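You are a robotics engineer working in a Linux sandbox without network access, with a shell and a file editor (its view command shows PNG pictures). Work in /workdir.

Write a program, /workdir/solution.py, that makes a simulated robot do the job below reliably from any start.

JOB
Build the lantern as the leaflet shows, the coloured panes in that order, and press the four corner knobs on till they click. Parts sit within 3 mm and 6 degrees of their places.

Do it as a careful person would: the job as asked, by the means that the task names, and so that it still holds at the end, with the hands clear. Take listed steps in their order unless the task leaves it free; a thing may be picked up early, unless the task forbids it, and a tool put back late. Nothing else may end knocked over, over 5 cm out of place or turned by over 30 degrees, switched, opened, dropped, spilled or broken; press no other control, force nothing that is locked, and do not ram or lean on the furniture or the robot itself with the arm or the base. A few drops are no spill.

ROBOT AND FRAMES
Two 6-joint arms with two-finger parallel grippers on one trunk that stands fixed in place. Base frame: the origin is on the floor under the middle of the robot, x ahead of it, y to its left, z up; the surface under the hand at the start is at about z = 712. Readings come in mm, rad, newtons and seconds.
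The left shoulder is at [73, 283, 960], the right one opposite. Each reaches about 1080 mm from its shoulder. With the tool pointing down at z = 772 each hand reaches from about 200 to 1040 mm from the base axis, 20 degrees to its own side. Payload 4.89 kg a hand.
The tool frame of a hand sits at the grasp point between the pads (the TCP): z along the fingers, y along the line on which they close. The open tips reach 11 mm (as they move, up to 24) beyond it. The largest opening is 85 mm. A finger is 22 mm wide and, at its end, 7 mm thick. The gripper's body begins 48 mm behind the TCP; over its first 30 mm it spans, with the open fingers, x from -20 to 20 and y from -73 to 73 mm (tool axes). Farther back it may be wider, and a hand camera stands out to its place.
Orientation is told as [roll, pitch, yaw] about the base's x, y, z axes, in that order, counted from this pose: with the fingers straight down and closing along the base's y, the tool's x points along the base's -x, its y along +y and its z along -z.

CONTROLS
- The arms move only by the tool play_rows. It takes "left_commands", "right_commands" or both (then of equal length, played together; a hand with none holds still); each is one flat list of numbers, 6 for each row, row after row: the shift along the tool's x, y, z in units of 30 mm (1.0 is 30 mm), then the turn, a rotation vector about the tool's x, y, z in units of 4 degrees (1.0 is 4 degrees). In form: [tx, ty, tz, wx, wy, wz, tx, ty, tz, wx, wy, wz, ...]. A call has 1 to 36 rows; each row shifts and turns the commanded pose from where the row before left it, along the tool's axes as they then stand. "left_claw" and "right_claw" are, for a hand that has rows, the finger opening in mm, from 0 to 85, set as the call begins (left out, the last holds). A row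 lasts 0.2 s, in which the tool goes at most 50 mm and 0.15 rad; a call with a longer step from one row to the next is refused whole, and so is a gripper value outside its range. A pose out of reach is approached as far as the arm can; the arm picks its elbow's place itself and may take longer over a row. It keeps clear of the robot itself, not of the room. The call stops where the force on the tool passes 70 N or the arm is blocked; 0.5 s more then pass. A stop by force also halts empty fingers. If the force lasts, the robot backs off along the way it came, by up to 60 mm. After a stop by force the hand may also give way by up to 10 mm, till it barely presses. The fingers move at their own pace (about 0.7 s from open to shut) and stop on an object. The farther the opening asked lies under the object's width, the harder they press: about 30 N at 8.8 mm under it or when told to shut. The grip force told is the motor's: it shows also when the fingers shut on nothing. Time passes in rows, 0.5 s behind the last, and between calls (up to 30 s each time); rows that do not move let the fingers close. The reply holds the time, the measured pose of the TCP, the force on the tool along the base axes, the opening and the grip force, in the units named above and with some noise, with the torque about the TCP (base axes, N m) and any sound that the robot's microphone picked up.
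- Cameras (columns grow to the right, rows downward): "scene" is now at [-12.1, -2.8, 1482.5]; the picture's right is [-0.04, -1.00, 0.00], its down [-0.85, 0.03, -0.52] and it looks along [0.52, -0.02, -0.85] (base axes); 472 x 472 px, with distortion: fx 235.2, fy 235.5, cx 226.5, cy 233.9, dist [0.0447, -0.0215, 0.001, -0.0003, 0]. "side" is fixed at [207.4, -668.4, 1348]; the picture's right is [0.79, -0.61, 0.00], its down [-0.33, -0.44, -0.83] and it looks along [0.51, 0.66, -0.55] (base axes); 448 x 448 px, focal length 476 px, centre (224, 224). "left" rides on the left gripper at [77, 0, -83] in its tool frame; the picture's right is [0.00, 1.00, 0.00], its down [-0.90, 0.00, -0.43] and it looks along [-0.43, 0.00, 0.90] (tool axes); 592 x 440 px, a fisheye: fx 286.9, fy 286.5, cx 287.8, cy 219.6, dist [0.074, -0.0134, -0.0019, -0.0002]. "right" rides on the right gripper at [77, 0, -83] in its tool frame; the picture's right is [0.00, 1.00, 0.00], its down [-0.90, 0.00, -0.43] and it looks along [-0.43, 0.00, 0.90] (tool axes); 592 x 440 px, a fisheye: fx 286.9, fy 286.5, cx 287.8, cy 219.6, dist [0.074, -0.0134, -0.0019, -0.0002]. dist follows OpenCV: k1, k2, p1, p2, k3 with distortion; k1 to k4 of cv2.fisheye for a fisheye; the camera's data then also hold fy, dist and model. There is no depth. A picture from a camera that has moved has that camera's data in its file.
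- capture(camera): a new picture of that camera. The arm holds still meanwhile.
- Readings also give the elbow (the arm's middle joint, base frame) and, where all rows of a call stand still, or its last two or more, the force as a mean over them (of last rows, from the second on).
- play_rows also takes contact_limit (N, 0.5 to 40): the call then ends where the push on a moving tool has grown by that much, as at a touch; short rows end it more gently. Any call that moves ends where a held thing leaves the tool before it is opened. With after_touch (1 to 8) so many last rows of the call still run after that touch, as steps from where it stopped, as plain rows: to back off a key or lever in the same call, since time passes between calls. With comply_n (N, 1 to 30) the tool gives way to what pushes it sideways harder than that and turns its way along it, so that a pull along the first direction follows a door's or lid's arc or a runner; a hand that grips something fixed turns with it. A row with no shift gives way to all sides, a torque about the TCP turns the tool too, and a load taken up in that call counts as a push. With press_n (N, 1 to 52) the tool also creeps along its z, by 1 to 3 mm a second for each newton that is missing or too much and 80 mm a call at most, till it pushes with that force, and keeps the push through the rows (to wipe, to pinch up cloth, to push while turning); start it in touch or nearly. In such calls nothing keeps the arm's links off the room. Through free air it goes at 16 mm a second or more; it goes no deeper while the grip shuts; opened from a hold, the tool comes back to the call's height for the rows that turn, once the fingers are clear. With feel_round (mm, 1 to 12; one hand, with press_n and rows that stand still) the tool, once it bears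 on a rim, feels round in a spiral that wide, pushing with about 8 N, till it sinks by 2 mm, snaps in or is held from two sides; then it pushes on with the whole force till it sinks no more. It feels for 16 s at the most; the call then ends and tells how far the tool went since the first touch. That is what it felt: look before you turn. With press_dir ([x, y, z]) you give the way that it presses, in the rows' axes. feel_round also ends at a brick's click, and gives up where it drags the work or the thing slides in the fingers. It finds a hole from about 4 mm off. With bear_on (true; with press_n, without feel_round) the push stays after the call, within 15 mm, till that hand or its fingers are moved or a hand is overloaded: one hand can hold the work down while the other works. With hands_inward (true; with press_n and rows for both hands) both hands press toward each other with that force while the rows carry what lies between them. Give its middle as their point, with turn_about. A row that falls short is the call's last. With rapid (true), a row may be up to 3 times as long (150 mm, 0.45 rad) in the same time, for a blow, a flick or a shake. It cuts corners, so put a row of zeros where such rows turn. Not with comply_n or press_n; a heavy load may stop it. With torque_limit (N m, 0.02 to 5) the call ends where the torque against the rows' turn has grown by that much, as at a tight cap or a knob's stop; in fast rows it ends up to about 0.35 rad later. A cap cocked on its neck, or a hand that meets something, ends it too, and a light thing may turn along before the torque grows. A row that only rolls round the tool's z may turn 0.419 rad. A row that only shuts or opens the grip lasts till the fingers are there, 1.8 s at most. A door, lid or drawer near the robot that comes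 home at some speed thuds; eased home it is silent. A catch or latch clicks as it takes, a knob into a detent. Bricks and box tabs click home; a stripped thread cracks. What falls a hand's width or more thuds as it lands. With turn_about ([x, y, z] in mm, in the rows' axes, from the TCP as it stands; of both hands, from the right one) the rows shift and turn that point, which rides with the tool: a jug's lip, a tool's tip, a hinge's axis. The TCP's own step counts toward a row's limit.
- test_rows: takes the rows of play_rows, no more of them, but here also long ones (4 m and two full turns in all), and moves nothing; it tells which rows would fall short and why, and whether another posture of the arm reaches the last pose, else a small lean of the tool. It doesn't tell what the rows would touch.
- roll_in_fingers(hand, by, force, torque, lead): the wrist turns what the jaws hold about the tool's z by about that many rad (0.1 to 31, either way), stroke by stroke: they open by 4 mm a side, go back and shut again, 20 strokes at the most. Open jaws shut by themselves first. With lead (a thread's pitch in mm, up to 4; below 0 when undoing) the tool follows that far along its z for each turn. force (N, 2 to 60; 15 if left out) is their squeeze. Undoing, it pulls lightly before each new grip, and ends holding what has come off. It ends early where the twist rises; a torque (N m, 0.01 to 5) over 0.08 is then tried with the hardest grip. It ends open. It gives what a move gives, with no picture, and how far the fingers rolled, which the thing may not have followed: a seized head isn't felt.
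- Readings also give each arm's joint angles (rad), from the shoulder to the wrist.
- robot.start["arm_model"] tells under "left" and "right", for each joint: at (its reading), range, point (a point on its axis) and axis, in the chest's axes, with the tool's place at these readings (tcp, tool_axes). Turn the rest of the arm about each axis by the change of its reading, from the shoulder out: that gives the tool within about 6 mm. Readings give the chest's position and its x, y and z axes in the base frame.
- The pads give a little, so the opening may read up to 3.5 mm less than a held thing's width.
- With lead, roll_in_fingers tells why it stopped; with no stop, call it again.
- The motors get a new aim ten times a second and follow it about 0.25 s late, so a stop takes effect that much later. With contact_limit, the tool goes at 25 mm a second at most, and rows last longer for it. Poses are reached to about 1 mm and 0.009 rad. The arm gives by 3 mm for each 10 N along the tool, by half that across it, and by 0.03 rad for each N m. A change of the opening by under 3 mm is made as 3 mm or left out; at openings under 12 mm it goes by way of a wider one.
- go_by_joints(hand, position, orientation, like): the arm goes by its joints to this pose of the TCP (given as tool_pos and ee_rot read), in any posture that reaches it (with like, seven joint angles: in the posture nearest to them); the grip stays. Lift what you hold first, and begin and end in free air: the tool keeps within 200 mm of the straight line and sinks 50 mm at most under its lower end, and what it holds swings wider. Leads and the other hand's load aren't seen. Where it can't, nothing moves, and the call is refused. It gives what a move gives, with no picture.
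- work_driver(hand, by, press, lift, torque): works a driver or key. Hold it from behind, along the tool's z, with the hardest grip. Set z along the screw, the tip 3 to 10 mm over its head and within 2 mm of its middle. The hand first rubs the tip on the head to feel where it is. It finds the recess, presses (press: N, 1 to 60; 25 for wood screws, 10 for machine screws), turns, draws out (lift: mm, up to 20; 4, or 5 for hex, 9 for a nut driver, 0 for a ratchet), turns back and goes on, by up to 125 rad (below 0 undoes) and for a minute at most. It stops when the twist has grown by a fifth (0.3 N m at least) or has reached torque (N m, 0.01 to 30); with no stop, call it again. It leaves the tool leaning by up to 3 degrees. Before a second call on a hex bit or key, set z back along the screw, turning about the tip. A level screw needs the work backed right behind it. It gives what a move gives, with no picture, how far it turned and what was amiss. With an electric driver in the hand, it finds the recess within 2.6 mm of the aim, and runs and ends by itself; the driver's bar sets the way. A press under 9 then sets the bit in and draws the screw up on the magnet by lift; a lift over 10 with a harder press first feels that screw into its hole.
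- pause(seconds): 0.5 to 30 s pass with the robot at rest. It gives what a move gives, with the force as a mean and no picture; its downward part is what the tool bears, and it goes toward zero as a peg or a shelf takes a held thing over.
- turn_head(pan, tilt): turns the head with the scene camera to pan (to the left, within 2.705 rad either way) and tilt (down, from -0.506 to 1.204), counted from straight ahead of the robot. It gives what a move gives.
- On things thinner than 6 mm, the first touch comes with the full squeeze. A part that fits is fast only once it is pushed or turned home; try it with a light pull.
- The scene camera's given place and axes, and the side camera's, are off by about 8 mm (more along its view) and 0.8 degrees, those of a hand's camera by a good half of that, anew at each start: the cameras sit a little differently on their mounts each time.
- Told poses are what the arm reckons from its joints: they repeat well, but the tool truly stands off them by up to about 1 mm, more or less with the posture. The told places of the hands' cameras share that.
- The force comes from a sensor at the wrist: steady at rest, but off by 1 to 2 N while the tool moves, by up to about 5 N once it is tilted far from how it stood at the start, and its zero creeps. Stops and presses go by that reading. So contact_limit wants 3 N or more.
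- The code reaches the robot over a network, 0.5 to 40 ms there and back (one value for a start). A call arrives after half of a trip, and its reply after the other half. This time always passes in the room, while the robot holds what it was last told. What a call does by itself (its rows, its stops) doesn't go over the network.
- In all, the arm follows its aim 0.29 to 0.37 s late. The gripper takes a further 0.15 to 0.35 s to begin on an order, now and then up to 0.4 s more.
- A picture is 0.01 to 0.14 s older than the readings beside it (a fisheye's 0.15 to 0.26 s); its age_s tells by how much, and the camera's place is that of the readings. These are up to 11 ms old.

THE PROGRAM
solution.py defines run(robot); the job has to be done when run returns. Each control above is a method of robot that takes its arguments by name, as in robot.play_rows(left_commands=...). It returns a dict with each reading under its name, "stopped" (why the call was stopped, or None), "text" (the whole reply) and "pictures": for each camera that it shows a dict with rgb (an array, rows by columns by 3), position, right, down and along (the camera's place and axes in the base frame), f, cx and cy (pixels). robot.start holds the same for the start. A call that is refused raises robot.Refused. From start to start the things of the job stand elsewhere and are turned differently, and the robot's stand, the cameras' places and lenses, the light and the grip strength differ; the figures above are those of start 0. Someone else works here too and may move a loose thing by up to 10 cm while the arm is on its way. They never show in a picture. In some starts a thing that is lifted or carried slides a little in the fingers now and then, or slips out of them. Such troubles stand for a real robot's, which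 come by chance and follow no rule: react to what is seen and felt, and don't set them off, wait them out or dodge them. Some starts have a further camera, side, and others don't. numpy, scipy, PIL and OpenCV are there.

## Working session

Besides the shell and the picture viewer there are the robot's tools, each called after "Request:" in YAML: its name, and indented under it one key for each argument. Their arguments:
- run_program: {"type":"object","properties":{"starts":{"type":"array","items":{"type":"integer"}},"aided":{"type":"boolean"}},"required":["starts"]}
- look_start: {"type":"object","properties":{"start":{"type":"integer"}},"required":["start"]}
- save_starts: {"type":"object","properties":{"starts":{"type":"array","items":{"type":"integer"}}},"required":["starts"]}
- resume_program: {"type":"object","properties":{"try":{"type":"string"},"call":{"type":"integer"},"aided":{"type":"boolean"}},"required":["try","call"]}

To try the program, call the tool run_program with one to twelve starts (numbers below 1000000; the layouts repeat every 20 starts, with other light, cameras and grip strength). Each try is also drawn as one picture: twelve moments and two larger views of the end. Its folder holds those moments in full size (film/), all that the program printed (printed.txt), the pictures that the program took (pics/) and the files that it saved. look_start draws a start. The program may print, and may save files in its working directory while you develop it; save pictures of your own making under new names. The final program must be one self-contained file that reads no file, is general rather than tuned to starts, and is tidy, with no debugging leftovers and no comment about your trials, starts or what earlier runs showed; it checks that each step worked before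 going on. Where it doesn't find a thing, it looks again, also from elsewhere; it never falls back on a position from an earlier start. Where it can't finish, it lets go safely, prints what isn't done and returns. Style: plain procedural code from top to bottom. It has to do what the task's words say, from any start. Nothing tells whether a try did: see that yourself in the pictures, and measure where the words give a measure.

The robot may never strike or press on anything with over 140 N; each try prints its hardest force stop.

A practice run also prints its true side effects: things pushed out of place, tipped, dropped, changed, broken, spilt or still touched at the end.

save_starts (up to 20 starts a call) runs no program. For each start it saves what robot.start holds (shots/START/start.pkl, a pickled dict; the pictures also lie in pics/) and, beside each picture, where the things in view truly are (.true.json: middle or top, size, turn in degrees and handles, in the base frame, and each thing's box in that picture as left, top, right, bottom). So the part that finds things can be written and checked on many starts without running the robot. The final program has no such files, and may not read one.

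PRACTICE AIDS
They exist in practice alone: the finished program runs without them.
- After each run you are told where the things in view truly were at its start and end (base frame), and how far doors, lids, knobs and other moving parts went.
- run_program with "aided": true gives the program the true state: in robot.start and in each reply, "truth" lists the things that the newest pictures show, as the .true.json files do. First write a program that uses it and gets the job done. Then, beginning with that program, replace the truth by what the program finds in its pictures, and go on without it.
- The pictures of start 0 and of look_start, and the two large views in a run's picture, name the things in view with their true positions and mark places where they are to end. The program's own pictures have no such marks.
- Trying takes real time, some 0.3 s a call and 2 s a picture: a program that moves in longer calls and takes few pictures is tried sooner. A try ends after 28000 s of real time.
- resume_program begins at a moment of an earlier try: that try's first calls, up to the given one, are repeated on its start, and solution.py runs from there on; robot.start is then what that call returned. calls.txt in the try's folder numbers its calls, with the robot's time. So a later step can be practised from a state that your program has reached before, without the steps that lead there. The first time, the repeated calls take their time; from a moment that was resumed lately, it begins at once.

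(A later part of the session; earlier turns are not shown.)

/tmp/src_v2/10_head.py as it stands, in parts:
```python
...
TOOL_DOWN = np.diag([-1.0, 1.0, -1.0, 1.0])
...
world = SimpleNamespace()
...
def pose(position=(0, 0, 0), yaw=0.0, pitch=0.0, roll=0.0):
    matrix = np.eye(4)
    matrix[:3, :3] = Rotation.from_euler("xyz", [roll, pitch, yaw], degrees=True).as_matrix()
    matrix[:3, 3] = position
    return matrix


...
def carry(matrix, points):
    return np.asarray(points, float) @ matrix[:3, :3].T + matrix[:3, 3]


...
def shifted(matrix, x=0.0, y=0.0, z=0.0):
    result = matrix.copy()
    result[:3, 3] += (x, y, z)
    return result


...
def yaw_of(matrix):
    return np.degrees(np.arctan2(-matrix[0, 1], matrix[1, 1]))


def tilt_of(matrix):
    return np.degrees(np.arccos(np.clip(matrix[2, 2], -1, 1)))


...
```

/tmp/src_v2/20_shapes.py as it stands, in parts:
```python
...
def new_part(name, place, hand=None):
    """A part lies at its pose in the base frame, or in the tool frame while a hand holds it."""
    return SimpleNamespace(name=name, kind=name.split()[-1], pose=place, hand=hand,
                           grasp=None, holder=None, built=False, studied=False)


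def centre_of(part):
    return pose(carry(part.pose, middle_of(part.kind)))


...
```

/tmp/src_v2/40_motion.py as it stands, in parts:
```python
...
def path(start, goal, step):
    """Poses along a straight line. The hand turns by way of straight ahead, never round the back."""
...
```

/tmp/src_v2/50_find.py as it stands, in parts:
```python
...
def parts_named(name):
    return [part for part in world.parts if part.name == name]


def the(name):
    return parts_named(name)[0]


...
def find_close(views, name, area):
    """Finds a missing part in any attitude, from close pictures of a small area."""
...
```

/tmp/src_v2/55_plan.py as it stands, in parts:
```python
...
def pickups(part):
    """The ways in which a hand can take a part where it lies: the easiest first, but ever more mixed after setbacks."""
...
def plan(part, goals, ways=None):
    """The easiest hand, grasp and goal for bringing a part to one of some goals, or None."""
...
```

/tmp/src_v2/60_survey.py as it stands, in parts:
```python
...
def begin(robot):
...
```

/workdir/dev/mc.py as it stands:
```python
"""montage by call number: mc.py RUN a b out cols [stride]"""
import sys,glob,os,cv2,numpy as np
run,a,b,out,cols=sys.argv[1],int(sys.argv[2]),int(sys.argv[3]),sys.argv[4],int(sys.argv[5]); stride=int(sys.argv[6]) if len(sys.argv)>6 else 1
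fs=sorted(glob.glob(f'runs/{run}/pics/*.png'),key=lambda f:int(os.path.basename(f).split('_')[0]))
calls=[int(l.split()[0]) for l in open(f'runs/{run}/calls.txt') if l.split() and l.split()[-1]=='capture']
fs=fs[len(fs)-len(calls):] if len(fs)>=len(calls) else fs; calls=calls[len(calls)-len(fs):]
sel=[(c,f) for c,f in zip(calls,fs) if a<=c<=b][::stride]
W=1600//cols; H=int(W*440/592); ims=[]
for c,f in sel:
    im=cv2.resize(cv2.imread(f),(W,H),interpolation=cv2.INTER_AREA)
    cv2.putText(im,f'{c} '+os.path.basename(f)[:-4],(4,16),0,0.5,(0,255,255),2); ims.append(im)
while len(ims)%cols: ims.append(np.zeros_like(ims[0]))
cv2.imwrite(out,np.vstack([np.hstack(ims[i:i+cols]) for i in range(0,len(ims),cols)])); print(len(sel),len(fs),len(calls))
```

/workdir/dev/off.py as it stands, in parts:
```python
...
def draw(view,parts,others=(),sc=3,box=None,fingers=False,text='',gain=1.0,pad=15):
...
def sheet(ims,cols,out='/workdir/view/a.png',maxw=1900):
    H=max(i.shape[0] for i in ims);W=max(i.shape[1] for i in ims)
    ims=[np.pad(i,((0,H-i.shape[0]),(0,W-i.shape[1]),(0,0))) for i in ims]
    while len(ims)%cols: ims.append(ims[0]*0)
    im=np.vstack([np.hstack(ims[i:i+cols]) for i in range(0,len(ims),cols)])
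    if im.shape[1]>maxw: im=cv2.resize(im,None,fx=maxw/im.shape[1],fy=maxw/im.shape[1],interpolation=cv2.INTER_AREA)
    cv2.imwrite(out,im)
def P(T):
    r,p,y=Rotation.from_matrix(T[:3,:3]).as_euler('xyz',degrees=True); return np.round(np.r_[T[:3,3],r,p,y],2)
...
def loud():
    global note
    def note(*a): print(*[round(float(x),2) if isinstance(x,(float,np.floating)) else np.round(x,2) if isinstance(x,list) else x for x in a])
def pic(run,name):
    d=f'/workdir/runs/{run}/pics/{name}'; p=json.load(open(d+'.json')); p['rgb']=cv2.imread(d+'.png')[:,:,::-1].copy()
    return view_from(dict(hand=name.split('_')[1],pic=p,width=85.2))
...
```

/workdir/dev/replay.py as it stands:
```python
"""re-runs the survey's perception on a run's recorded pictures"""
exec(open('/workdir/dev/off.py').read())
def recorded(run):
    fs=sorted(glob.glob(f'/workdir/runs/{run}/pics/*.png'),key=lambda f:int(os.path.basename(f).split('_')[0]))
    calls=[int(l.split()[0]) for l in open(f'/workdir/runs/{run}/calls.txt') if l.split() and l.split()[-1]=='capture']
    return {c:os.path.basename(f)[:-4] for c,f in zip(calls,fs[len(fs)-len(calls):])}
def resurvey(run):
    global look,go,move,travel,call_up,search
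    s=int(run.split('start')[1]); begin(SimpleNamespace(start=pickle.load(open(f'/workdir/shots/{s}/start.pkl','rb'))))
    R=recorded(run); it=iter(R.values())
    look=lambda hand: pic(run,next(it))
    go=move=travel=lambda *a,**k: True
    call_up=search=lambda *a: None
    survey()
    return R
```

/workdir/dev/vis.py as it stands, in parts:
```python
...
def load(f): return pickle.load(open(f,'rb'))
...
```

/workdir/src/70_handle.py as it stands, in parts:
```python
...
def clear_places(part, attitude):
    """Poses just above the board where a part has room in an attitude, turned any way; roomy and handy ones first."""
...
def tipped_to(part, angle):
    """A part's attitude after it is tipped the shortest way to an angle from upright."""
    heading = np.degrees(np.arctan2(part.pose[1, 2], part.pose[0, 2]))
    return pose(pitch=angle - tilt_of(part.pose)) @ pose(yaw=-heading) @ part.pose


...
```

```bash
cd /workdir && cat src/50_find.py
```

```text
# ---------------------------------------------------------------- finding the parts

# Ranges of log(red / green), log(blue / green) and log(green), all relative to the purple board.
TINTS = {
    "board": ((-0.09, 0.08), (-0.13, 0.12), (-0.8, 0.7)),
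    "base": ((0.15, 0.32), (-0.66, -0.33), (-0.6, 0.35)),
    "frame": ((0.12, 0.32), (-0.64, -0.30), (-0.6, 0.35)),
    "post": ((0.05, 0.28), (-0.85, -0.56), (-0.9, 1.0)),
    "knob": ((-0.08, 0.32), (-1.6, -0.74), (-0.9, 1.5)),
    "light": ((-0.22, -0.03), (-0.40, -0.14), (0.45, 2.0)),
    "roof": ((0.29, 0.70), (-1.3, -0.52), (-0.8, 1.5)),
    "red pane": ((0.62, 3.0), (-0.7, 0.3), (-1.8, 1.0)),
    "green pane": ((-3.0, -0.4), (-1.3, -0.45), (-0.8, 1.5)),
    "blue pane": ((-3.0, -0.2), (0.14, 2.0), (-1.2, 1.2)),
    "yellow pane": ((-0.05, 0.26), (-3.0, -1.05), (-0.2, 1.5)),
}

# foot: its origin's height above the board; heights and share: where and how surely its colour shows from above;
# size: its length; core: points inside it that have its colour.
Looks = namedtuple("Looks", "foot heights share size core")
LOOKS = {
    "base": Looks(16, (16,), 0.6, 130, block((-36, -26, 26, 36), (-36, -18, 0, 18, 36), (0,))),
    "frame": Looks(8, (17,), 0.5, 120, square(36, 9) + square(54, 9) + circle(40, 9, count=12)),
    "post": Looks(12, (22, 34, 50, 80), 0.8, 18, block((-5, 5), (-5, 5), (15, 30, 45, 60, 75, 88))),
    "pane": Looks(0, (25, 75), 0.6, 85, block((-34, 34), (0,), (30, 55, 80)) + block(range(-39, 40, 6), (0,), (90,))),
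    "roof": Looks(6, (14, 20), 0.5, 66, circle(26, 7, count=12) + circle(18, 14, count=12)),
    "light": Looks(0, (10, 17), 0.5, 38, circle(13, 17, count=12) + circle(10, 12, count=6)),
    "knob": Looks(0, (6, 12), 0.4, 17, circle(5, 11, count=8) + circle(3, 14, count=4)),
}

# How a part that was dropped may come to rest: tipped by these angles, and in how fine steps to try its heading.
TIPPED = {"post": ((90, 78, 102, 55, 35, 18), 6), "pane": ((90, 76, 62, 48, 34, 17), 6),
          "frame": ((0, 10, 20, 35, 50, 68), 6), "knob": ((86, 107, 151, 175), 12),
          "light": ((90, 135, 20), 12), "roof": ((119, 100, 45, 20), 6)}
KIT = {"base": 1, "frame": 1, "blue pane": 1, "green pane": 1, "yellow pane": 1, "red pane": 1,
       "post": 4, "roof": 1, "light": 1, "knob": 4}
ROUND = ("knob", "light")
CELL = 2.0


def parts_named(name):
    return [part for part in world.parts if part.name == name]


def the(name):
    return parts_named(name)[0]


def is_missing(name):
    return len(parts_named(name)) < KIT[name]


def built_parts():
    return [part for part in world.parts if part.built]


def hues_of(view):
    """The picture's colours, measured as in TINTS."""
    if view.hues is None:
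        logs = np.log(cv2.GaussianBlur(view.image, (0, 0), 0.9) + 4)
        red, green, blue = logs.transpose(2, 0, 1)
        purple = ((red + blue) / 2 - green > 0.1) & (np.abs(blue - red - 0.06) < 0.2) & (green > 3.5)
        if purple.sum() > 3000:
            world.board_colour[view.hand] = np.median(logs[purple], axis=0)
        red, green, blue = (logs - world.board_colour.get(view.hand, np.log([94, 82, 100]))).transpose(2, 0, 1)
        view.hues = np.dstack([red - green, blue - green, green]).astype(np.float32)
    return view.hues


def tint(view, name):
    """A mask of the pixels that have a part's colour."""
    if name not in view.tints:
        low, high = np.array(TINTS[name]).T
        view.tints[name] = np.all((hues_of(view) > low) & (hues_of(view) < high), axis=2).astype(np.float32)
    return view.tints[name]


def tint_shares(views, part, moves, others=()):
    """How much of what should be seen of a part has its colour, after each of some moves in its own frame."""
    total, count = np.zeros(len(moves)), 0
    for view in views:
        place, core = place_in(view, part), np.array(LOOKS[part.kind].core, float)
        core = core[in_sight(view, carry(place, core), None, [other for other in others if other is not part])]
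        if len(core):
            total += sample(tint(view, part.name), project(view, carry_each(place @ np.array(moves), core))).sum(axis=1)
            count += len(core)
    return total / max(count, 6)


def tint_share(views, part, others=()):
    return tint_shares(views, part, [np.eye(4)], others)[0]


def evidence(views, part):
    """How surely the pictures show a part at its pose, from edges and colour; about 0.3 and up is there."""
    return match(views, part, world.parts) * min(1.0, tint_share(views, part, world.parts) / 0.45)


def unobstructed(view, level):
    """A mask of the pixels that show neither the fingers nor a known part that might hide another at some level."""
    mask = np.ones(view.rgb.shape[:2], np.float32)
    parts = [part for part in world.parts if not part.hand and part.kind not in ("base", "rails", "leaflet")]
    obstacles = [carry(view.tool, piece.corners) for piece in view.fingers]
    obstacles += [carry(part.pose, piece.corners) for part in parts for piece in SHAPES[part.kind].solids
                  if level < UP_HIGH or part.kind == "knob"]
    for corners in obstacles:
        cv2.fillConvexPoly(mask, cv2.convexHull(project(view, corners).astype(np.int32)), 0)
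    return mask


def patches(views, name, heights, area, share=0.6):
    """Rectangles round the places above which the pictures show a colour, the largest first.

    The area to search and each rectangle are a pose with the half sizes along its x and y.
    """
    place, half = area
    cells = np.stack(np.meshgrid(*(np.arange(-h, h, CELL) for h in half), [0.0], indexing="ij"), -1)[:, :, 0]
    grid = carry(at_height(place, BOARD_Z), cells)
    hits, seen = 0.0, 0.0
    for view in views:
        mask, free = tint(view, name), unobstructed(view, BOARD_Z + min(heights))
        for height in heights:
            spots = grid + (0, 0, height)
            pixels = project(view, spots)
            weight = sample(free, pixels) * in_picture(view, pixels) * unit(eye(view)[:3, 3] - spots)[..., 2] ** 3
            for leaflet in parts_named("leaflet"):
                shown = weight > 0
                weight[shown] *= ~hidden(spots[shown], eye(view)[:3, 3], SHAPES["leaflet"].solids, leaflet.pose, 0)
            hits, seen = hits + weight * sample(mask, pixels), seen + weight
    blobs = (cv2.blur(hits / (seen + 0.01 * len(heights)), (3, 3)) > share).astype(np.uint8)
    blobs = cv2.morphologyEx(blobs, cv2.MORPH_CLOSE, np.ones((3, 3), np.uint8))
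    contours = cv2.findContours(blobs, cv2.RETR_EXTERNAL, cv2.CHAIN_APPROX_SIMPLE)[0]
    found = []
    for contour in sorted(contours, key=cv2.contourArea, reverse=True):
        corners = cv2.boxPoints(cv2.minAreaRect(contour))[:, ::-1] * CELL - half
        short, long = sorted((corners[1] - corners[0], corners[2] - corners[1]), key=np.linalg.norm)
        middle = place @ pose((*corners.mean(axis=0), 0), np.degrees(np.arctan2(long[1], long[0])))
        found.append((at_height(middle, BOARD_Z), (np.linalg.norm([long, short], axis=1) + CELL) / 2))
    return found


def turn_to_grooves(views, post):
    """Turns a post's pose by quarter turns until its grooves lie on the dark stripes; tells whether that is sure."""
    faces, stripes = turns_of(post.pose, range(0, 360, 90)), np.zeros(4)
    for (index, face), view in itertools.product(enumerate(faces), views):
        spots = carry(face, block((-9.1,), (-5.5, 0, 5.5), range(8, 90, 6)))
        seen = in_sight(view, spots, post, world.parts).reshape(3, -1).all(axis=0)
        x, y, _ = carry(inverse(face), eye(view)[:3, 3])
        if seen.sum() > 3 and -9 - x > 0.5 * abs(y):
            left, middle, right = np.log(sample(view.image, project(view, spots)[None]).sum(axis=2) + 12).reshape(3, -1)
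            stripes[index] += np.clip(np.median((np.minimum(left, right) - middle)[seen]) - 0.13, -0.13, 0.2)
    scores = stripes + np.roll(stripes, -1)
    post.pose = faces[int(np.argmax(scores))]
    note('grooves', np.round(stripes, 2))
    return np.ptp(np.sort(scores)[-2:]) > 0.1


def inside_board(points):
    """How far points lie inside the board's outline."""
    return np.min(BOARD - np.abs(carry(inverse(world.board), points)[..., :2]), axis=-1)


def lantern_top():
    """The height of the built frame, of the posts' shoulders once all of them stand, or else of the base."""
    built = Counter(part.kind for part in built_parts())
    return BOARD_Z + BASE_HEIGHT + POST_HEIGHT * (built["post"] == 4) + FRAME_HEIGHT * built["frame"]


def ground_at(points):
    """The height of the table, the board or the lantern under some points: its base, or its top if they are there."""
    heights = np.where(inside_board(points) > 0, BOARD_Z, TABLE_Z)
    for base in parts_named("base"):
        level = lantern_top() if np.mean(points[..., 2]) > UP_HIGH else BOARD_Z + BASE_HEIGHT
        heights = np.where(np.abs(carry(inverse(base.pose), points)[..., :2]).max(axis=-1) < 65, level, heights)
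    return heights


def ground_under(part):
    """The height that an upright part stands at; None where it may lean on the board's edge."""
    on, off = {"light": (6, -24), "roof": (8, -45)}.get(part.kind, (0, -3))
    inside = inside_board(part.pose[:3, 3])
    if off < inside <= on:
        return BOARD_Z if on == 0 else None
    return float(ground_at(part.pose[:3, 3]))


def gap_under(kind, place):
    """How far a part at a pose is above the ground."""
    points = carry(place, part_points(kind))
    return float(np.min(points[:, 2] - ground_at(points)))


def rested(kind, spot, attitude):
    """The pose of a part that rests in some attitude with its middle over a spot."""
    place = pose(spot - carry(attitude, middle_of(kind))) @ attitude
    return shifted(place, z=-gap_under(kind, place))


def laid(kind, spot, heading, tipped, sideways=False):
    """The pose of a part that is tipped towards a heading."""
    facing = pose(yaw=90 if kind == "pane" else 0) @ pose(pitch=90 * sideways)
    return rested(kind, spot, pose(yaw=heading, pitch=tipped) @ facing)


def fallen_poses(kind, spot):
    angles, step = TIPPED[kind]
    return [laid(kind, spot, heading, angle, sideways) for sideways in {False, kind == "pane"}
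            for angle in angles for heading in range(0, 360, step)]


def standing_poses(kind, spot):
    headings = {"post": range(0, 90, 10), "pane": range(0, 180, 6), "roof": range(0, 90, 6)}.get(kind, (0,))
    return [laid(kind, spot, heading, 0, sideways) for sideways in {False, kind == "pane"} for heading in headings]


def similar_poses(part):
    """The attitudes that a part may have where only its place and rough heading are known."""
    if part.kind == "pane" and tilt_of(part.pose) < 6:
        return [upright(part.pose) @ pose(yaw=turn, roll=lean) for turn in spread_of(18, 4.5) for lean in range(-2, 3)]
    return turns_of(part.pose, range(0, 90, 6) if part.kind == "roof" else (0,))


def coloured_poses(views, name, starts, reach):
    """Poses that lie well on the pixels of a part's colour: shifted start poses, and others bred from the best."""
    kind, random = name.split()[-1], np.random.default_rng(0)
    middle = pose(middle_of(kind))
    points = random.choice(SHAPES[kind].points[SHAPES[kind].sharp], 50)
    points += 0.08 * (middle_of(kind) - points)
    masks = [np.where(unobstructed(view, starts[0][2, 3]) > 0, tint(view, name), np.float32(0.5)) for view in views]
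    maps = [cv2.GaussianBlur(mask, (0, 0), 2) for mask in masks]

    def best_of(places, count):
        spots = carry_each(places, points)
        scores = sum(sample(image, project(view, spots)).mean(axis=1) for view, image in zip(views, maps))
        return places[np.argsort(-scores)[:count]]

    moves = shifts(spread_of(reach, reach / 6), spread_of(reach, reach / 6), (0, 8, 16))
    best = bred = best_of(np.vstack([best_of(moves @ start, 1) for start in starts]), 80)
    for scale in (1.2, 1, 0.8, 0.6, 0.4, 0.3):
        steps = scale * random.normal(size=(100, 6)) * (5, 5, 5, 0.15, 0.15, 0.15)
        changes = np.array([small_move(step) for step in steps])
        trials = (bred @ middle)[:, None] @ changes @ inverse(middle)
        winners = [best_of(np.vstack([family, [parent]]), 2) for parent, family in zip(bred, trials)]
        bred = best_of(np.vstack(winners), 60)
    return [*best, *bred[:40]]


def refine(views, part):
    """Fits a part that is about at its pose, and rests it on the ground where it should; returns the evidence."""
    if has_fallen(part):
        for spans, slack in (((5, 4, 3, 2), 2), ((3, 2, 2), 0.4)):
            if part.kind in ROUND:
                part.pose = part.pose @ pose(yaw=np.degrees(np.arctan2(-part.pose[2, 1], -part.pose[2, 0])))
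            points = carry(part.pose, part_points(part.kind))
            pivot = inverse(part.pose) @ pose(points[points[:, 2].argmin()] if slack < 1 else points.mean(axis=0))
            gap = gap_under(part.kind, part.pose)
            grounded = slack < 1 and gap < 3
            tilt = 0.3 if part.kind == "knob" else 8
            spread = (5, 5, slack if grounded else 2, tilt, tilt, 8)
            fit(views, [loose([part], spread, shifted(part.pose, z=-gap * grounded), pivot)], world.parts, spans)
        return evidence(views, part)
    tilt = {"light": 12, "roof": 8, "frame": 4, "knob": 3, "pane": 2}.get(part.kind, 1)
    fit(views, [loose([part], (5, 5, 2, tilt, tilt, 5))], world.parts)
    level = at_height(upright(part.pose), (ground_under(part) or 0) + LOOKS[part.kind].foot)
    if part.kind not in ("base", "frame") and tilt_of(part.pose) < 8 and abs(level[2, 3] - part.pose[2, 3]) < 7.5:
        tilt = {"roof": 4, "pane": 2}.get(part.kind, 0.5)
        fit(views, [loose([part], (5, 5, 0.3, tilt, tilt, 5), level)], world.parts, spans=(3, 2, 2))
    return evidence(views, part)


def home_in(views, part, starts, reach, lifts=(0,)):
    """Finds a part that lies within some reach of one of some poses; returns the evidence."""
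    step = max(1.5, reach / 9)
    moves = shifts(spread_of(reach, step), spread_of(reach, step), lifts)
    guesses, results = [], []
    for start in starts:
        guesses.append((best_pose(views, part, [start], inverse(start) @ moves @ start, world.parts, 0.3), part.pose))
    for _, part.pose in sorted(guesses, key=lambda guess: -guess[0])[:3 + len(starts) // 20]:
        results.append((refine(views, part), part.pose))
    score, part.pose = max(results, key=lambda result: result[0])
    return score


def home_in_any_way_up(views, part, reach):
    """Finds which way up a round part lies. Shine and shade mislead, so each picture's hues count once more."""
    spot = centre_of(part)[:3, 3]
    hues = [SimpleNamespace(**{**vars(view), "image": 80 * hues_of(view)[..., [1, 1, 1]], "flow": None})
            for view in views]
    return home_in(views + hues, part, fallen_poses(part.kind, spot) + standing_poses(part.kind, spot), reach)


def depth_in(part, other):
    """How deep a part reaches into another."""
    points = carry(inverse(other.pose) @ part.pose, part_points(part.kind))
    return max(-np.min(np.max(points @ piece.planes[:, :3].T + piece.planes[:, 3], axis=1))
               for piece in SHAPES[other.kind].solids)


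def is_taken(part):
    """Whether a part's middle lies in, right beside or under a known one, or a fallen part runs through the lantern."""
    if has_fallen(part) and any(max(depth_in(part, other), depth_in(other, part)) > 4.2 for other in built_parts()):
        return True
    middle = carry(part.pose, np.mean(LOOKS[part.kind].core, axis=0))
    margin = 0 if has_fallen(part) else 3
    return any(hidden(middle[None], middle + (0, 0, 300), SHAPES[other.kind].solids, other.pose, margin)[0]
               for other in world.parts if other.kind not in ("base", "rails") and not other.hand)


def free_holders(kind):
    return [holder for holder in parts_named(HOLDERS[kind]) if all(part.holder is not holder for part in world.parts)]


def holder_of(part):
    """The stand, rack, rails or stops that an upright part rests in; None if all of them are known to be elsewhere."""
    holders = parts_named(HOLDERS[part.kind])
    holder = next((holder for holder in holders if apart(holder.pose, part.pose) < 8 and tilt_of(part.pose) < 8), None)
    if holder is None and len(holders) < sum(count for name, count in KIT.items() if name.endswith(part.kind)):
        yaw = yaw_of(the("base").pose if part.kind == "frame" else part.pose)
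        holder = new_part(HOLDERS[part.kind], at_height(pose(part.pose[:3, 3], yaw), BOARD_Z + LOOKS[part.kind].foot))
        world.parts.append(holder)
    return holder


def adopt(found, least):
    """Adds the best supported of some parts to the known ones, as long as the kit has more of them."""
    for score, part in sorted(found, key=lambda item: -item[0]):
        if score > least and not is_taken(part) and is_missing(part.name):
            if part.kind in HOLDERS and not has_fallen(part):
                part.holder = holder_of(part)
                if part.holder is None and part.kind != "frame" and score < 0.46:
                    continue
            note('found', part.name, round(score, 2), P(part.pose))
            world.parts.append(part)


def candidates(views, name, area):
    """Parts of a name that seem to stand upright in an area, each with its evidence."""
    kind = name.split()[-1]
    foot, heights, share, size, core = LOOKS[kind]
    fitting = [patch for patch in patches(views, name, heights, area, share) if 0.3 < 2 * patch[1][0] / size < 3.2]
    found = []
    for place, half in fitting[:12]:
        yaw = yaw_of(place) if kind == "pane" else wrap(yaw_of(place if kind in ("base", "frame") else area[0]), 90)
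        part = new_part(name, pose(place[:3, 3] + (0, 0, foot), yaw))
        near = [view for view in views if in_sight(view, carry(part.pose, core)).mean() > 0.4]
        near = sorted(near, key=lambda view: np.linalg.norm(eye(view)[:3, 3] - part.pose[:3, 3]))[:3]
        if near:
            reach, lifts = min(8 + abs(half[0] - size / 2), 26), (0,) if kind in HOLDERS else (-6, -3, 0)
            found.append((home_in(near, part, similar_poses(part), reach, lifts), part))
    return found


def stray_patches(views, name, area):
    """Patches of a part's colour and about its size that no known part explains, also on top of the lantern."""
    kind, chosen = name.split()[-1], []
    length = np.ptp(part_points(kind), axis=0).max()
    layers = [(lantern_top() + 12 - BOARD_Z, (the("base").pose, np.array([110, 110])), 1)] * (lantern_top() > UP_HIGH)
    layers += [(10, area, 3)] + [(45, area, 2)] * (kind in ("post", "pane"))
    for height, layer, count in layers:
        found = [(shifted(place, z=height), half) for place, half in patches(views, name, (height,), layer, 0.5)
                 if 0.15 < 2 * half[0] / length < 2 and 2 * half[1] > 5]
        chosen += sorted(found, key=lambda patch: inside_board(patch[0][:3, 3]) < 0)[:count]
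    return sorted(chosen, key=lambda patch: inside_board(patch[0][:3, 3]) < 0)


def twisted_poses(part):
    """A part's pose turned about its middle: round the vertical, round its own axis, end for end or in its plane."""
    middle, level = pose(middle_of(part.kind)), centre_of(part)
    poses = [place @ inverse(level) @ part.pose for place in turns_of(level, spread_of(45, 3))]
    if part.kind == "pane":
        return poses + [part.pose @ middle @ pose(pitch=turn) @ inverse(middle) for turn in spread_of(90, 4)]
    if part.kind == "post":
        poses += turns_of(part.pose @ middle @ pose(roll=180) @ inverse(middle), range(0, 360, 10))
    return poses + turns_of(part.pose, range(0, 360, 10) if part.kind in ("post", "frame", "roof") else ())


def find_close(views, name, area):
    """Finds a missing part in any attitude, from close pictures of a small area."""
    kind = name.split()[-1]
    found = [] if kind in ROUND else candidates(views, name, area)
    for holder in free_holders(kind) if kind in HOLDERS else ():
        if apart(holder.pose, area[0]) < 100:
            part = new_part(name, holder.pose)
            found.append((home_in(views, part, similar_poses(part), 4.5), part))
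    for place, half in stray_patches(views, name, area):
        part = new_part(name, pose(place[:3, 3]))
        reach = 12 + abs(half[0] - np.ptp(part_points(kind), axis=0).max() / 2)
        if kind in ROUND:
            home_in_any_way_up(views, part, reach)
            found.append((home_in_any_way_up(views, part, 3), part))
        else:
            starts = fallen_poses(kind, place[:3, 3]) + standing_poses(kind, place[:3, 3])
            home_in(views, part, coloured_poses(views, name, starts, reach), 4.5, (-4, 0, 4))
            home_in(views, part, twisted_poses(part), 13)
            found.append((home_in(views, part, twisted_poses(part), 3, (-3, 0, 3)), part))
        note('  stray', name, P(place)[:2], half, found[-1][0], P(part.pose), tilt_of(part.pose))
        if found[-1][0] > 0.6 and not is_taken(part):
            break
    for _, part in found:
        part.studied = kind == "knob"
    adopt(found, 0.38)
```

Request:
save_starts:
  starts: [120,124]

```text
shots/120: start.pkl, pics/000_scene.true.json, pics/000_right.true.json, pics/000_left.true.json, pics/000_side.true.json
shots/124: start.pkl, pics/000_scene.true.json, pics/000_right.true.json, pics/000_left.true.json, pics/000_side.true.json
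```

```bash
cd /workdir && cat > dev/o24.py <<'P'
exec(open('/workdir/dev/replay.py').read())
run='049_start124'
R=resurvey(run); loud()
for p in world.parts: print(p.name,P(p.pose))
base=the('base')
posts=parts_named('post')
def near(x,y): return min(posts,key=lambda p:np.hypot(p.pose[0,3]-x,p.pose[1,3]-y))
for (x,y),c in (((600,280),(47.5,47.5,0)),((675,280),(47.5,-47.5,-90))):
    p=near(x,y); p.pose=base.pose@pose((c[0],c[1],0),c[2]); p.built=True; p.holder=None
p=near(600,210); world.parts=[q for q in world.parts if q is not p]
views=[pic(run,R[c]) for c in (229,231,233)]
find_close(views,'post',(pose((400,264,730),yaw_of(world.board)),np.array([130,130])))
pickle.dump({k:v for k,v in vars(world).items() if k!='robot'},open('/tmp/st124.pkl','wb'))
post=parts_named('post')[-1]; print(P(post.pose),tilt_of(post.pose),P(centre_of(post)))
sheet([draw(v,[post],world.parts,sc=3) for v in views],3)
ways=pickups(post); print(len(ways),[(round(w.cost,1),w.hand) for w in ways[:5]])
P
time python3 dev/o24.py
```

```text
stops [604.75 -50.25 733.85   0.     0.     0.07]
base [604.75 -50.25 733.85  -0.03  -0.18   0.07]
leaflet [604.75 -50.25 733.85   0.     0.     0.07]
rails [ 490.49 -220.71  726.      0.      0.      0.07]
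frame [ 490.49 -220.71  725.28   -0.3    -0.44    0.1 ]
rack [ 611.08 -355.39  718.      0.      0.     90.11]
blue pane [ 611.08 -355.39  717.71   -1.71    0.1    90.11]
rack [ 681.01 -220.21  718.      0.      0.     89.96]
green pane [ 681.01 -220.21  717.96   -2.08    0.03   89.96]
rack [ 610.68 -220.64  718.      0.      0.     90.04]
yellow pane [ 610.68 -220.64  717.98   -1.85    0.16   90.03]
rack [ 681.17 -355.52  718.      0.      0.     90.4 ]
red pane [ 681.17 -355.52  717.88   -1.84    0.18   90.39]
stand [599.92 209.93 730.     0.     0.    -0.18]
post [599.92 209.93 730.29   0.07  -0.29  -0.18]
stand [600.06 279.52 730.     0.     0.     0.42]
post [600.06 279.52 729.96  -0.07  -0.11   0.42]
stand [674.66 209.55 730.     0.     0.    -1.57]
post [674.66 209.55 730.33  -0.03  -0.18  -1.57]
stand [674.54 279.56 730.     0.     0.    -1.87]
post [674.54 279.56 730.27   0.04  -0.11  -1.87]
roof [ 443.46 -100.08  724.28   -1.12    0.36    2.82]
light [437.25  11.66 718.42  -0.01   0.4    2.75]
knob [548.91 202.55 718.27   0.05  -0.05   0.56]
knob [597.01 324.98 717.89   0.02  -0.07  -0.88]
knob [409.82 328.39 712.    -0.02   0.08  -0.14]
knob [718.61 219.55 712.21   0.07   0.07   0.56]
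  stray post [402.23 263.22] [57.11 18.33] 0.7 [ 430.77  226.84  727.58 -127.5    83.95    3.01] 93.68
found post 0.7 [ 430.77  226.84  727.58 -127.5    83.95    3.01]
[ 430.77  226.84  727.58 -127.5    83.95    3.01] 93.6812418733627 [399.43 263.72 724.47   0.     0.     0.  ]
784 [(np.float64(2.2), 'left'), (np.float64(2.6), 'left'), (np.float64(2.6), 'left'), (np.float64(2.8), 'right'), (np.float64(3.2), 'left')]
real	0m38.708s
user	0m45.883s
sys	0m0.591s
```

```bash
cd /workdir && cat > dev/o25.py <<'P'
exec(open('/workdir/dev/replay.py').read())
begin(SimpleNamespace(start=pickle.load(open('/workdir/shots/124/start.pkl','rb'))))
vars(world).update(pickle.load(open('/tmp/st124.pkl','rb'))); loud()
post=parts_named('post')[-1]
print(post.pose[:3,:3])
t=time.time(); ways=pickups(post); print(len(ways),time.time()-t)
goals=clear_places(post,tipped_to(post,0)); print('goals',len(goals),sorted({tuple(np.round(g[:2,3])) for g in goals}))
t=time.time(); print('direct',plan(post,goals,ways),time.time()-t)
for w in ways[:400:40]:
    T=post.pose@w.tool; print(w.hand,round(w.cost,1),P(T@TOOL_DOWN),carry(w.centre,(0,0,0)),'tool z in part',w.tool[:3,2])
print('best tool z along part z:',min(w.tool[2,2] for w in ways))
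pl=clear_places(post,tipped_to(post,90)); print('places',len(pl),sorted({tuple(np.round(centre_of(new_part('post',g))[:2,3])) for g in pl}))
n=0
for place in pl:
    a=plan(post,[place],ways)
    known,post.pose=post.pose,shifted(place,z=-7)
    b=plan(post,goals) if a else None
    post.pose=known
    print(P(place),bool(a),bool(b)); n+=1
    if n>26: break
P
time python3 dev/o25.py
```

```text
[[ 0.11 -0.76 -0.65]
 [ 0.01 -0.65  0.76]
 [-0.99 -0.08 -0.06]]
784 1.5003101825714111
goals 72 [(np.float64(450.0), np.float64(150.0)), (np.float64(450.0), np.float64(225.0)), (np.float64(500.0), np.float64(100.0)), (np.float64(500.0), np.float64(275.0)), (np.float64(501.0), np.float64(-375.0)), (np.float64(575.0), np.float64(100.0))]
direct namespace(cost=np.float64(11.321290095326253), hand='left', grip=Grip(centres=[(0, 0, 76), (0, 0, 60), (0, 0, 44), (0, 0, 28), (0, 0, 12)], depths=(8, 6.5), aside=6, width=18.0, opening=30, shut=0, turns=range(0, 360, 90), pitches=range(-50, 51, 5), swings=(0,)), centre=array([[ 0.66, -0.  ,  0.75,  0.  ],
       [-0.  , -1.  , -0.  ,  0.  ],
       [ 0.75,  0.  , -0.66, 76.  ],
       [ 0.  ,  0.  ,  0.  ,  1.  ]]), tool=array([[  0.66,  -0.  ,   0.75, -17.93],
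       [ -0.  ,  -1.  ,  -0.  ,   0.  ],
       [  0.75,   0.  ,  -0.66,  83.77],
       [  0.  ,   0.  ,   0.  ,   1.  ]]), goal=5) 0.31633782386779785
left 2.2 [380.58 283.71 739.55   4.8    0.   -49.33] [ 0.  0. 76.] tool z in part [ 1.   -0.    0.06]
left 4.9 [379.42 284.67 742.57   4.87  -9.96 -50.18] [ 0.  0. 76.] tool z in part [ 0.99 -0.   -0.11]
right 5.9 [382.21 281.53 741.81  -5.11 -19.93 132.41] [ 0.  0. 76.] tool z in part [0.92 0.   0.4 ]
right 6.7 [392.07 269.95 742.57   4.97  14.95 -48.05] [ 0.  0. 60.] tool z in part [ 0.95 -0.    0.32]
left 7.3 [392.07 269.95 742.57  -4.97 -14.95 131.95] [ 0.  0. 60.] tool z in part [0.95 0.   0.32]
right 7.9 [383.11 280.5  741.71  -5.54 -29.88 133.43] [ 0.  0. 76.] tool z in part [0.83 0.   0.55]
left 8.4 [410.71 248.05 744.16  -4.87   9.96 129.82] [ 0.  0. 28.] tool z in part [ 0.99  0.   -0.11]
right 8.9 [388.12 274.53 742.74  -5.54  29.88 127.9 ] [ 0.  0. 60.] tool z in part [ 0.9   0.   -0.44]
right 9.4 [393.38 268.19 744.38  -5.29 -24.91 132.9 ] [ 0.  0. 60.] tool z in part [0.88 0.   0.48]
right 9.9 [401.57 258.91 742.47   4.82   4.98 -48.91] [ 0.  0. 44.] tool z in part [ 0.99 -0.    0.15]
best tool z along part z: -0.7230369492040437
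places 40 [(np.float64(450.0), np.float64(150.0)), (np.float64(450.0), np.float64(225.0)), (np.float64(500.0), np.float64(100.0)), (np.float64(500.0), np.float64(275.0)), (np.float64(501.0), np.float64(-375.0)), (np.float64(575.0), np.float64(100.0))]
[450.1  101.27 734.72 -90.    85.19  -0.  ] True True
[450.1  198.27 734.72 -90.    85.19 180.  ] True True
[526.65  99.88 734.72 -90.    85.19 -90.  ] True True
[533.14  75.63 734.72 -90.    85.19 -60.  ] True True
[550.9   57.88 734.72 -90.    85.19 -30.  ] True True
[575.15  51.38 734.72 -90.    85.19  -0.  ] True True
[599.4   57.88 734.72 -90.    85.19  30.  ] True True
[617.15  75.63 734.72 -90.    85.19  60.  ] True True
[623.65  99.88 734.72 -90.    85.19  90.  ] True True
[617.15 124.13 734.72 -90.    85.19 120.  ] True True
[599.4  141.88 734.72 -90.    85.19 150.  ] True True
[575.15 148.38 734.72 -90.    85.19 180.  ] True True
[ 550.9   141.88  734.72  -90.     85.19 -150.  ] True True
[ 533.14  124.13  734.72  -90.     85.19 -120.  ] True True
[451.65  99.81 734.72 -90.    85.19 -90.  ] True True
[458.14  75.56 734.72 -90.    85.19 -60.  ] True True
[475.9   57.81 734.72 -90.    85.19 -30.  ] True True
[500.15  51.31 734.72 -90.    85.19  -0.  ] True True
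[524.4   57.81 734.72 -90.    85.19  30.  ] True True
[542.15  75.56 734.72 -90.    85.19  60.  ] True True
[548.65  99.81 734.72 -90.    85.19  90.  ] True True
[542.15 124.06 734.72 -90.    85.19 120.  ] True True
[524.4  141.82 734.72 -90.    85.19 150.  ] True True
[500.15 148.31 734.72 -90.    85.19 180.  ] True True
[ 475.9   141.82  734.72  -90.     85.19 -150.  ] True True
[ 458.14  124.06  734.72  -90.     85.19 -120.  ] True True
[450.04 176.27 734.72 -90.    85.19  -0.  ] True True
real	0m35.512s
user	0m34.790s
sys	0m0.504s
```

```bash
cd /workdir && python3 - <<'P'
import json,glob,os,numpy as np
run='049_start124'
L=[l.split() for l in open(f'runs/{run}/calls.txt')]
fs=sorted(glob.glob(f'runs/{run}/pics/*.json'),key=lambda f:int(os.path.basename(f).split('_')[0]))
fs=[f for f in fs if 'true' not in f]
caps=[l for l in L if l[-1]=='capture']; fs=fs[len(fs)-len(caps):]
prev=0; out=[]
for l,f in zip(caps,fs):
    c=int(l[0]); d=json.load(open(f))
    if c>=212: out.append(f"{c}(+{c-prev-1}){os.path.basename(f).split('_')[1][0]}{np.round(d['position']).astype(int).tolist()}".replace(' ',''))
    prev=c
print(' '.join(out[:130]))
P
python3 dev/mc.py 049_start124 326 862 view/m124c.png 8 4
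```

```text
212(+8)l[343,284,881] 223(+10)l[392,121,958] 225(+1)l[341,244,958] 227(+1)l[439,335,958] 229(+1)l[342,149,942] 231(+1)l[271,279,941] 233(+1)l[368,390,942] 241(+7)l[397,393,941] 244(+2)l[469,100,1083] 246(+1)r[469,-310,1082] 248(+1)l[470,300,1083] 250(+1)r[469,-101,1083] 253(+2)r[655,-127,941] 255(+1)r[506,-103,941] 257(+1)r[478,44,941] 259(+1)r[643,-192,941] 261(+1)r[502,-139,941] 263(+1)r[504,12,941] 265(+1)r[718,-207,941] 267(+1)r[569,-183,941] 269(+1)r[540,-35,941] 272(+2)l[645,107,942] 274(+1)l[576,221,942] 276(+1)l[658,324,942] 279(+2)r[582,-169,940] 281(+1)r[480,-81,941] 283(+1)r[528,46,942] 286(+2)l[552,37,1058] 288(+1)r[551,-248,1058] 290(+1)l[552,237,1058] 292(+1)r[549,-38,1058] 295(+2)r[674,-198,941] 297(+1)r[526,-173,942] 299(+1)r[498,-24,942] 301(+1)r[636,-219,941] 303(+1)r[529,-112,942] 305(+1)r[592,24,942] 309(+3)l[652,121,941] 311(+1)l[587,237,942] 313(+1)l[674,338,941] 315(+1)l[333,153,941] 317(+1)l[346,285,941] 319(+1)l[474,319,941] 321(+1)l[339,150,941] 323(+1)l[272,282,941] 325(+1)l[372,390,941] 333(+7)l[403,392,941] 336(+2)l[469,100,1083] 338(+1)r[468,-310,1083] 340(+1)l[469,300,1083] 342(+1)r[468,-101,1084] 345(+2)r[618,-155,941] 347(+1)r[485,-87,942] 349(+1)r[504,63,942] 351(+1)r[636,-215,940] 353(+1)r[501,-146,941] 355(+1)r[520,3,942] 357(+1)r[637,-216,940] 359(+1)r[528,-113,942] 361(+1)r[591,26,942] 363(+1)r[596,-175,941] 365(+1)r[485,-96,942] 367(+1)r[522,35,943] 371(+3)l[644,132,940] 373(+1)l[582,251,942] 375(+1)l[672,350,943] 378(+2)l[553,37,1056] 380(+1)r[549,-247,1059] 382(+1)l[552,237,1059] 384(+1)r[549,-38,1060] 387(+2)r[655,-204,940] 389(+1)r[512,-160,942] 391(+1)r[506,-10,943] 393(+1)r[660,-171,940] 395(+1)r[515,-130,942] 397(+1)r[504,21,943] 401(+3)l[343,139,942] 403(+1)l[336,272,942] 405(+1)l[458,324,942] 407(+1)l[350,146,942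] 409(+1)l[271,271,942] 411(+1)l[362,388,942] 419(+7)l[364,387,943] 422(+2)l[469,99,1082] 424(+1)r[467,-311,1084] 426(+1)l[469,298,1083] 429(+2)r[470,-102,1084] 433(+3)r[656,-190,940] 435(+1)r[511,-149,940] 437(+1)r[500,1,940] 439(+1)r[642,-130,940] 441(+1)r[495,-99,941] 443(+1)r[475,51,941] 445(+1)r[695,-215,940] 447(+1)r[553,-165,940] 449(+1)r[551,-15,941] 452(+2)l[617,126,941] 454(+1)l[582,256,941] 456(+1)l[692,332,942] 459(+2)r[600,-186,942] 461(+1)r[493,-104,942] 463(+1)r[532,26,941] 466(+2)l[553,36,1056] 468(+1)r[552,-247,1059] 470(+1)l[552,236,1059] 472(+1)r[552,-37,1059] 475(+2)r[663,-201,940] 477(+1)r[517,-162,942] 479(+1)r[504,-11,942] 481(+1)r[654,-151,940] 483(+1)r[511,-102,941] 485(+1)r[510,49,942] 487(+1)r[662,-220,940] 489(+1)r[537,-136,941] 491(+1)r[574,11,942] 494(+2)l[639,132,940] 496(+1)l[594,256,942] 498(+1)l[696,342,943] 500(+1)l[372,110,940] 502(+1)l[319,233,941] 504(+1)l[416,326,942] 506(+1)l[346,148,941] 508(+1)l[271,275,942] 510(+1)l[367,389,943] 516(+5)l[287,325,942] 518(+1)l[419,391,941] 526(+7)l[399,393,942] 529(+2)l[468,99,1082] 531(+1)r[470,-311,1083] 533(+1)l[468,301,1083]
52 312 312
```

View /workdir/view/m124c.png

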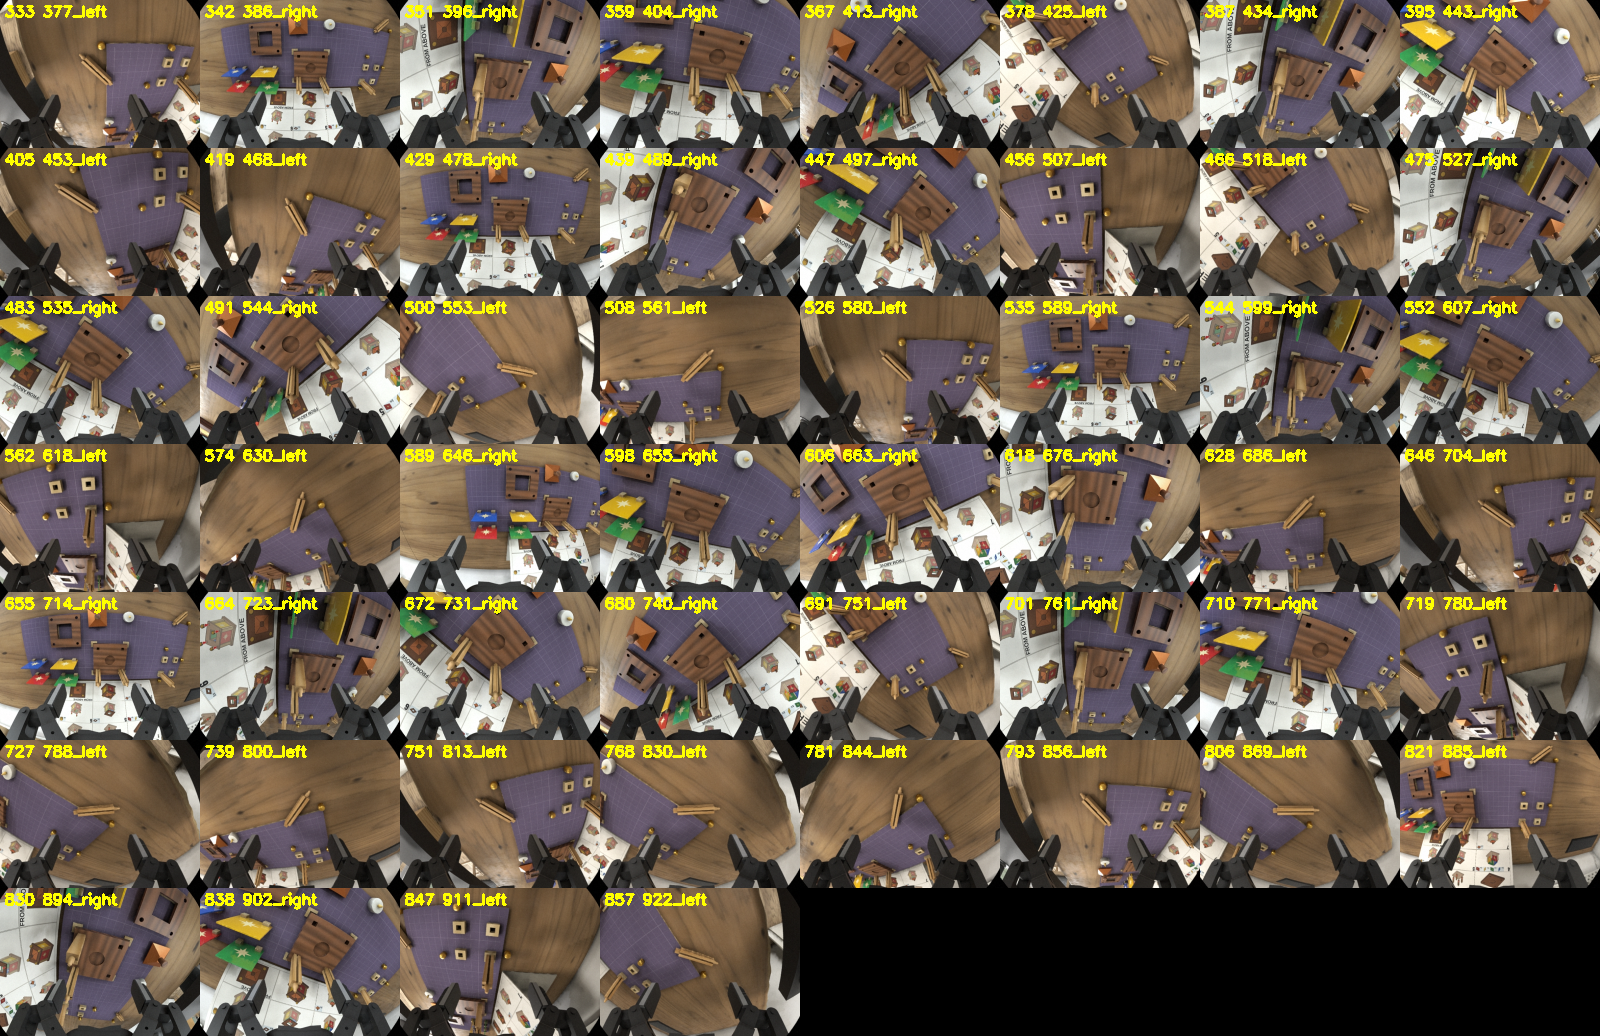

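```bash
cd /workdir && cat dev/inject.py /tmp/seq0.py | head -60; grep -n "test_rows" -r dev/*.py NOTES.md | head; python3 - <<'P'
import pickle,numpy as np
st=pickle.load(open('shots/124/start.pkl','rb'))
print({k:v for k,v in st.items() if k not in('pictures','text')})
P
```

```text
# dev only: lets parts fall somewhere on their way, to practise picking them up again
TRUTH=[[]]; RNG=[None]; DROPS=[0]
def look(hand):
    o=world.robot.capture(camera=hand); TRUTH[0]=o.get('truth',TRUTH[0])
    return make_view(hand,o['pictures'][hand])
def tell(name,near):
    key=name.replace(' pane',' resin').replace('light','tea light').replace('post','lantern post').replace('frame','top frame')
    T=TRUTH[0]; T=T.get('things',T) if isinstance(T,dict) else T
    c=[t for t in T if key in t['name']]
    if c:
        t=min(c,key=lambda t:np.linalg.norm(np.array(t['centre'])-near)); note('TRUE',name,t['centre'],t['yaw'],t['tilt'],'EST',near)
_look_again=look_again
def look_again(part):
    old=list(world.parts); _look_again(part)
    for p in parts_named(part.name):
        if all(p is not q for q in old): tell(p.name,centre_of(p)[:3,3]); note('   tilt',tilt_of(p.pose))
_bring=bring_over
def bring_over(part,grasp,fixture,seat,entry):
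    global go
    if RNG[0] is None: RNG[0]=np.random.default_rng(int(abs(world.robot.start['left_tool_pos'][0]*1000))+SALT)
    rng=RNG[0]
    if not fixture.built or hasattr(grasp,'tried') or DROPS[0]>=MAXD or rng.random()>PD[part.kind]:
        grasp.tried=True; return _bring(part,grasp,fixture,seat,entry)
    DROPS[0]+=1; hand=grasp.hand; legs=[]; _go=go
    go=lambda h,g,step=40.,**k: legs.append(g) or True
    travel(hand,shifted(fixture.pose@seat@grasp.tool,z=entry+34)); go=_go
    pts=[world.aim[hand]]+legs; dur=np.array([0.9+np.linalg.norm(a[:3,3]-b[:3,3])/170 for a,b in zip(pts,pts[1:])])
    t=rng.uniform(0,min(dur.sum(),TMAX)) if rng.random()>LATE else dur.sum()-rng.uniform(0.4,1.5)
    for a,b,d in zip(pts,pts[1:],dur):
        if t>=d: go(hand,b); t-=d
        else:
            ps=path(a,b,3); go(hand,ps[int(np.clip((t-.3)/(d-.5),0,1)*(len(ps)-1))]); break
    note('DROPPED',part.name,P(tool_of(hand)@part.pose),'B',P(fixture.pose)[:2])
    set_claw(hand,min(85,grasp.grip.width+5),4); set_claw(hand,grasp.grip.shut,4)
    return False
SALT=0; MAXD=0; TMAX=4.0; PD=dict(post=0,light=0,pane=0,frame=0,knob=0,roof=0)
LATE=0
{'stopped': None, 't': 0.0, 'left_tool_pos': [602.1, 311.5, 1056.7], 'left_ee_rot': [0.0, 0.0, 0.0], 'left_ft_force': [0.0, 0.0, 0.0], 'left_ft_torque': [0.0, 0.0, 0.0], 'left_width': 85.2, 'left_finger_force': 0.0, 'left_joint angles': [-0.047, 0.126, 0.0, 1.658, 1.785, 1.571, -0.047], 'left_elbow': [112.9, 415.0, 1382.0], 'right_tool_pos': [546.1, -126.5, 1005.8], 'right_ee_rot': [0.0, 0.0, 0.0], 'right_ft_force': [0.0, 0.0, 0.0], 'right_ft_torque': [0.0, 0.0, 0.0], 'right_width': 85.2, 'right_finger_force': 0.2, 'right_joint angles': [0.305, 0.194, 0.0, 1.714, 1.906, 1.571, 0.305], 'right_elbow': [136.1, -388.8, 1376.9], 'chest position': [0.1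, 0.1, 960.0], 'chest axes': [[1.0, -0.0002, 0.0], [0.0002, 1.0, 0.0], [0.0, 0.0, 1.0]], 'head pan, tilt': [-0.077, 0.967], 'arm_model': {'left': {'at': [-0.04712, 0.12531, 0.0, 1.65841, 1.7846, 1.57132, -0.04747], 'range': [[-2.96706, 2.96706], [-1.65806, 1.95477], [0.0, 0.0], [0.03491, 2.86234], [-1.15192, 4.76475], [-2.96706, 2.96706], [-3.05433, 3.05433]], 'point': [[60.0, 420.0, 0.0], [66.5, 282.2, 0.0], [66.5, 282.2, 0.0], [113.4, 415.5, 421.7], [496.1, 433.5, 338.8], [502.1, 306.7, 338.8], [602.0, 311.5, 238.9]], 'axis': [[0.0, 0.0, -1.0], [-0.0471, 0.9989, 0.0], [0.0, 0.0, 0.0], [-0.0471, 0.9989, 0.0], [0.0471, -0.9989, 0.0], [0.9989, 0.0471, 0.0009], [-0.0009, -0.0006, 1.0]], 'slides': [False, False, False, False, False, False, False], 'tcp': [602.2, 311.5, 96.9], 'tool_axes': [[-1.0, 0.0005, -0.0009], [0.0005, 1.0, 0.0006], [0.0009, 0.0006, -1.0]]}, 'right': {'at': [0.30491, 0.19321, 0.0, 1.71322, 1.90677, 1.57027, 0.30508], 'range': [[-2.96706, 2.96706], [-1.65806, 1.95477], [0.0, 0.0], [0.03491, 2.86234], [-1.15192, 4.76475], [-2.96706, 2.96706], [-3.05433, 3.05433]], 'point': [[60.0, -420.0, 0.0], [18.6, -288.4, 0.0], [18.6, -288.4, 0.0], [135.7, -388.8, 417.1], [488.8, -277.7, 288.0], [450.7, -156.6, 288.0], [546.1, -126.5, 188.0]], 'axis': [[0.0, 0.0, 1.0], [-0.3002, 0.9539, 0.0], [0.0, 0.0, 0.0], [-0.3002, 0.9539, 0.0], [0.3002, -0.9539, 0.0], [-0.9539, -0.3002, -0.0003], [0.0001, 0.0005, -1.0]], 'slides': [False, False, False, False, False, False, False], 'tcp': [546.1, -126.5, 46.0], 'tool_axes': [[-1.0, 0.0003, -0.0001], [0.0003, 1.0, 0.0005], [0.0001, 0.0005, -1.0]]}}}
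```

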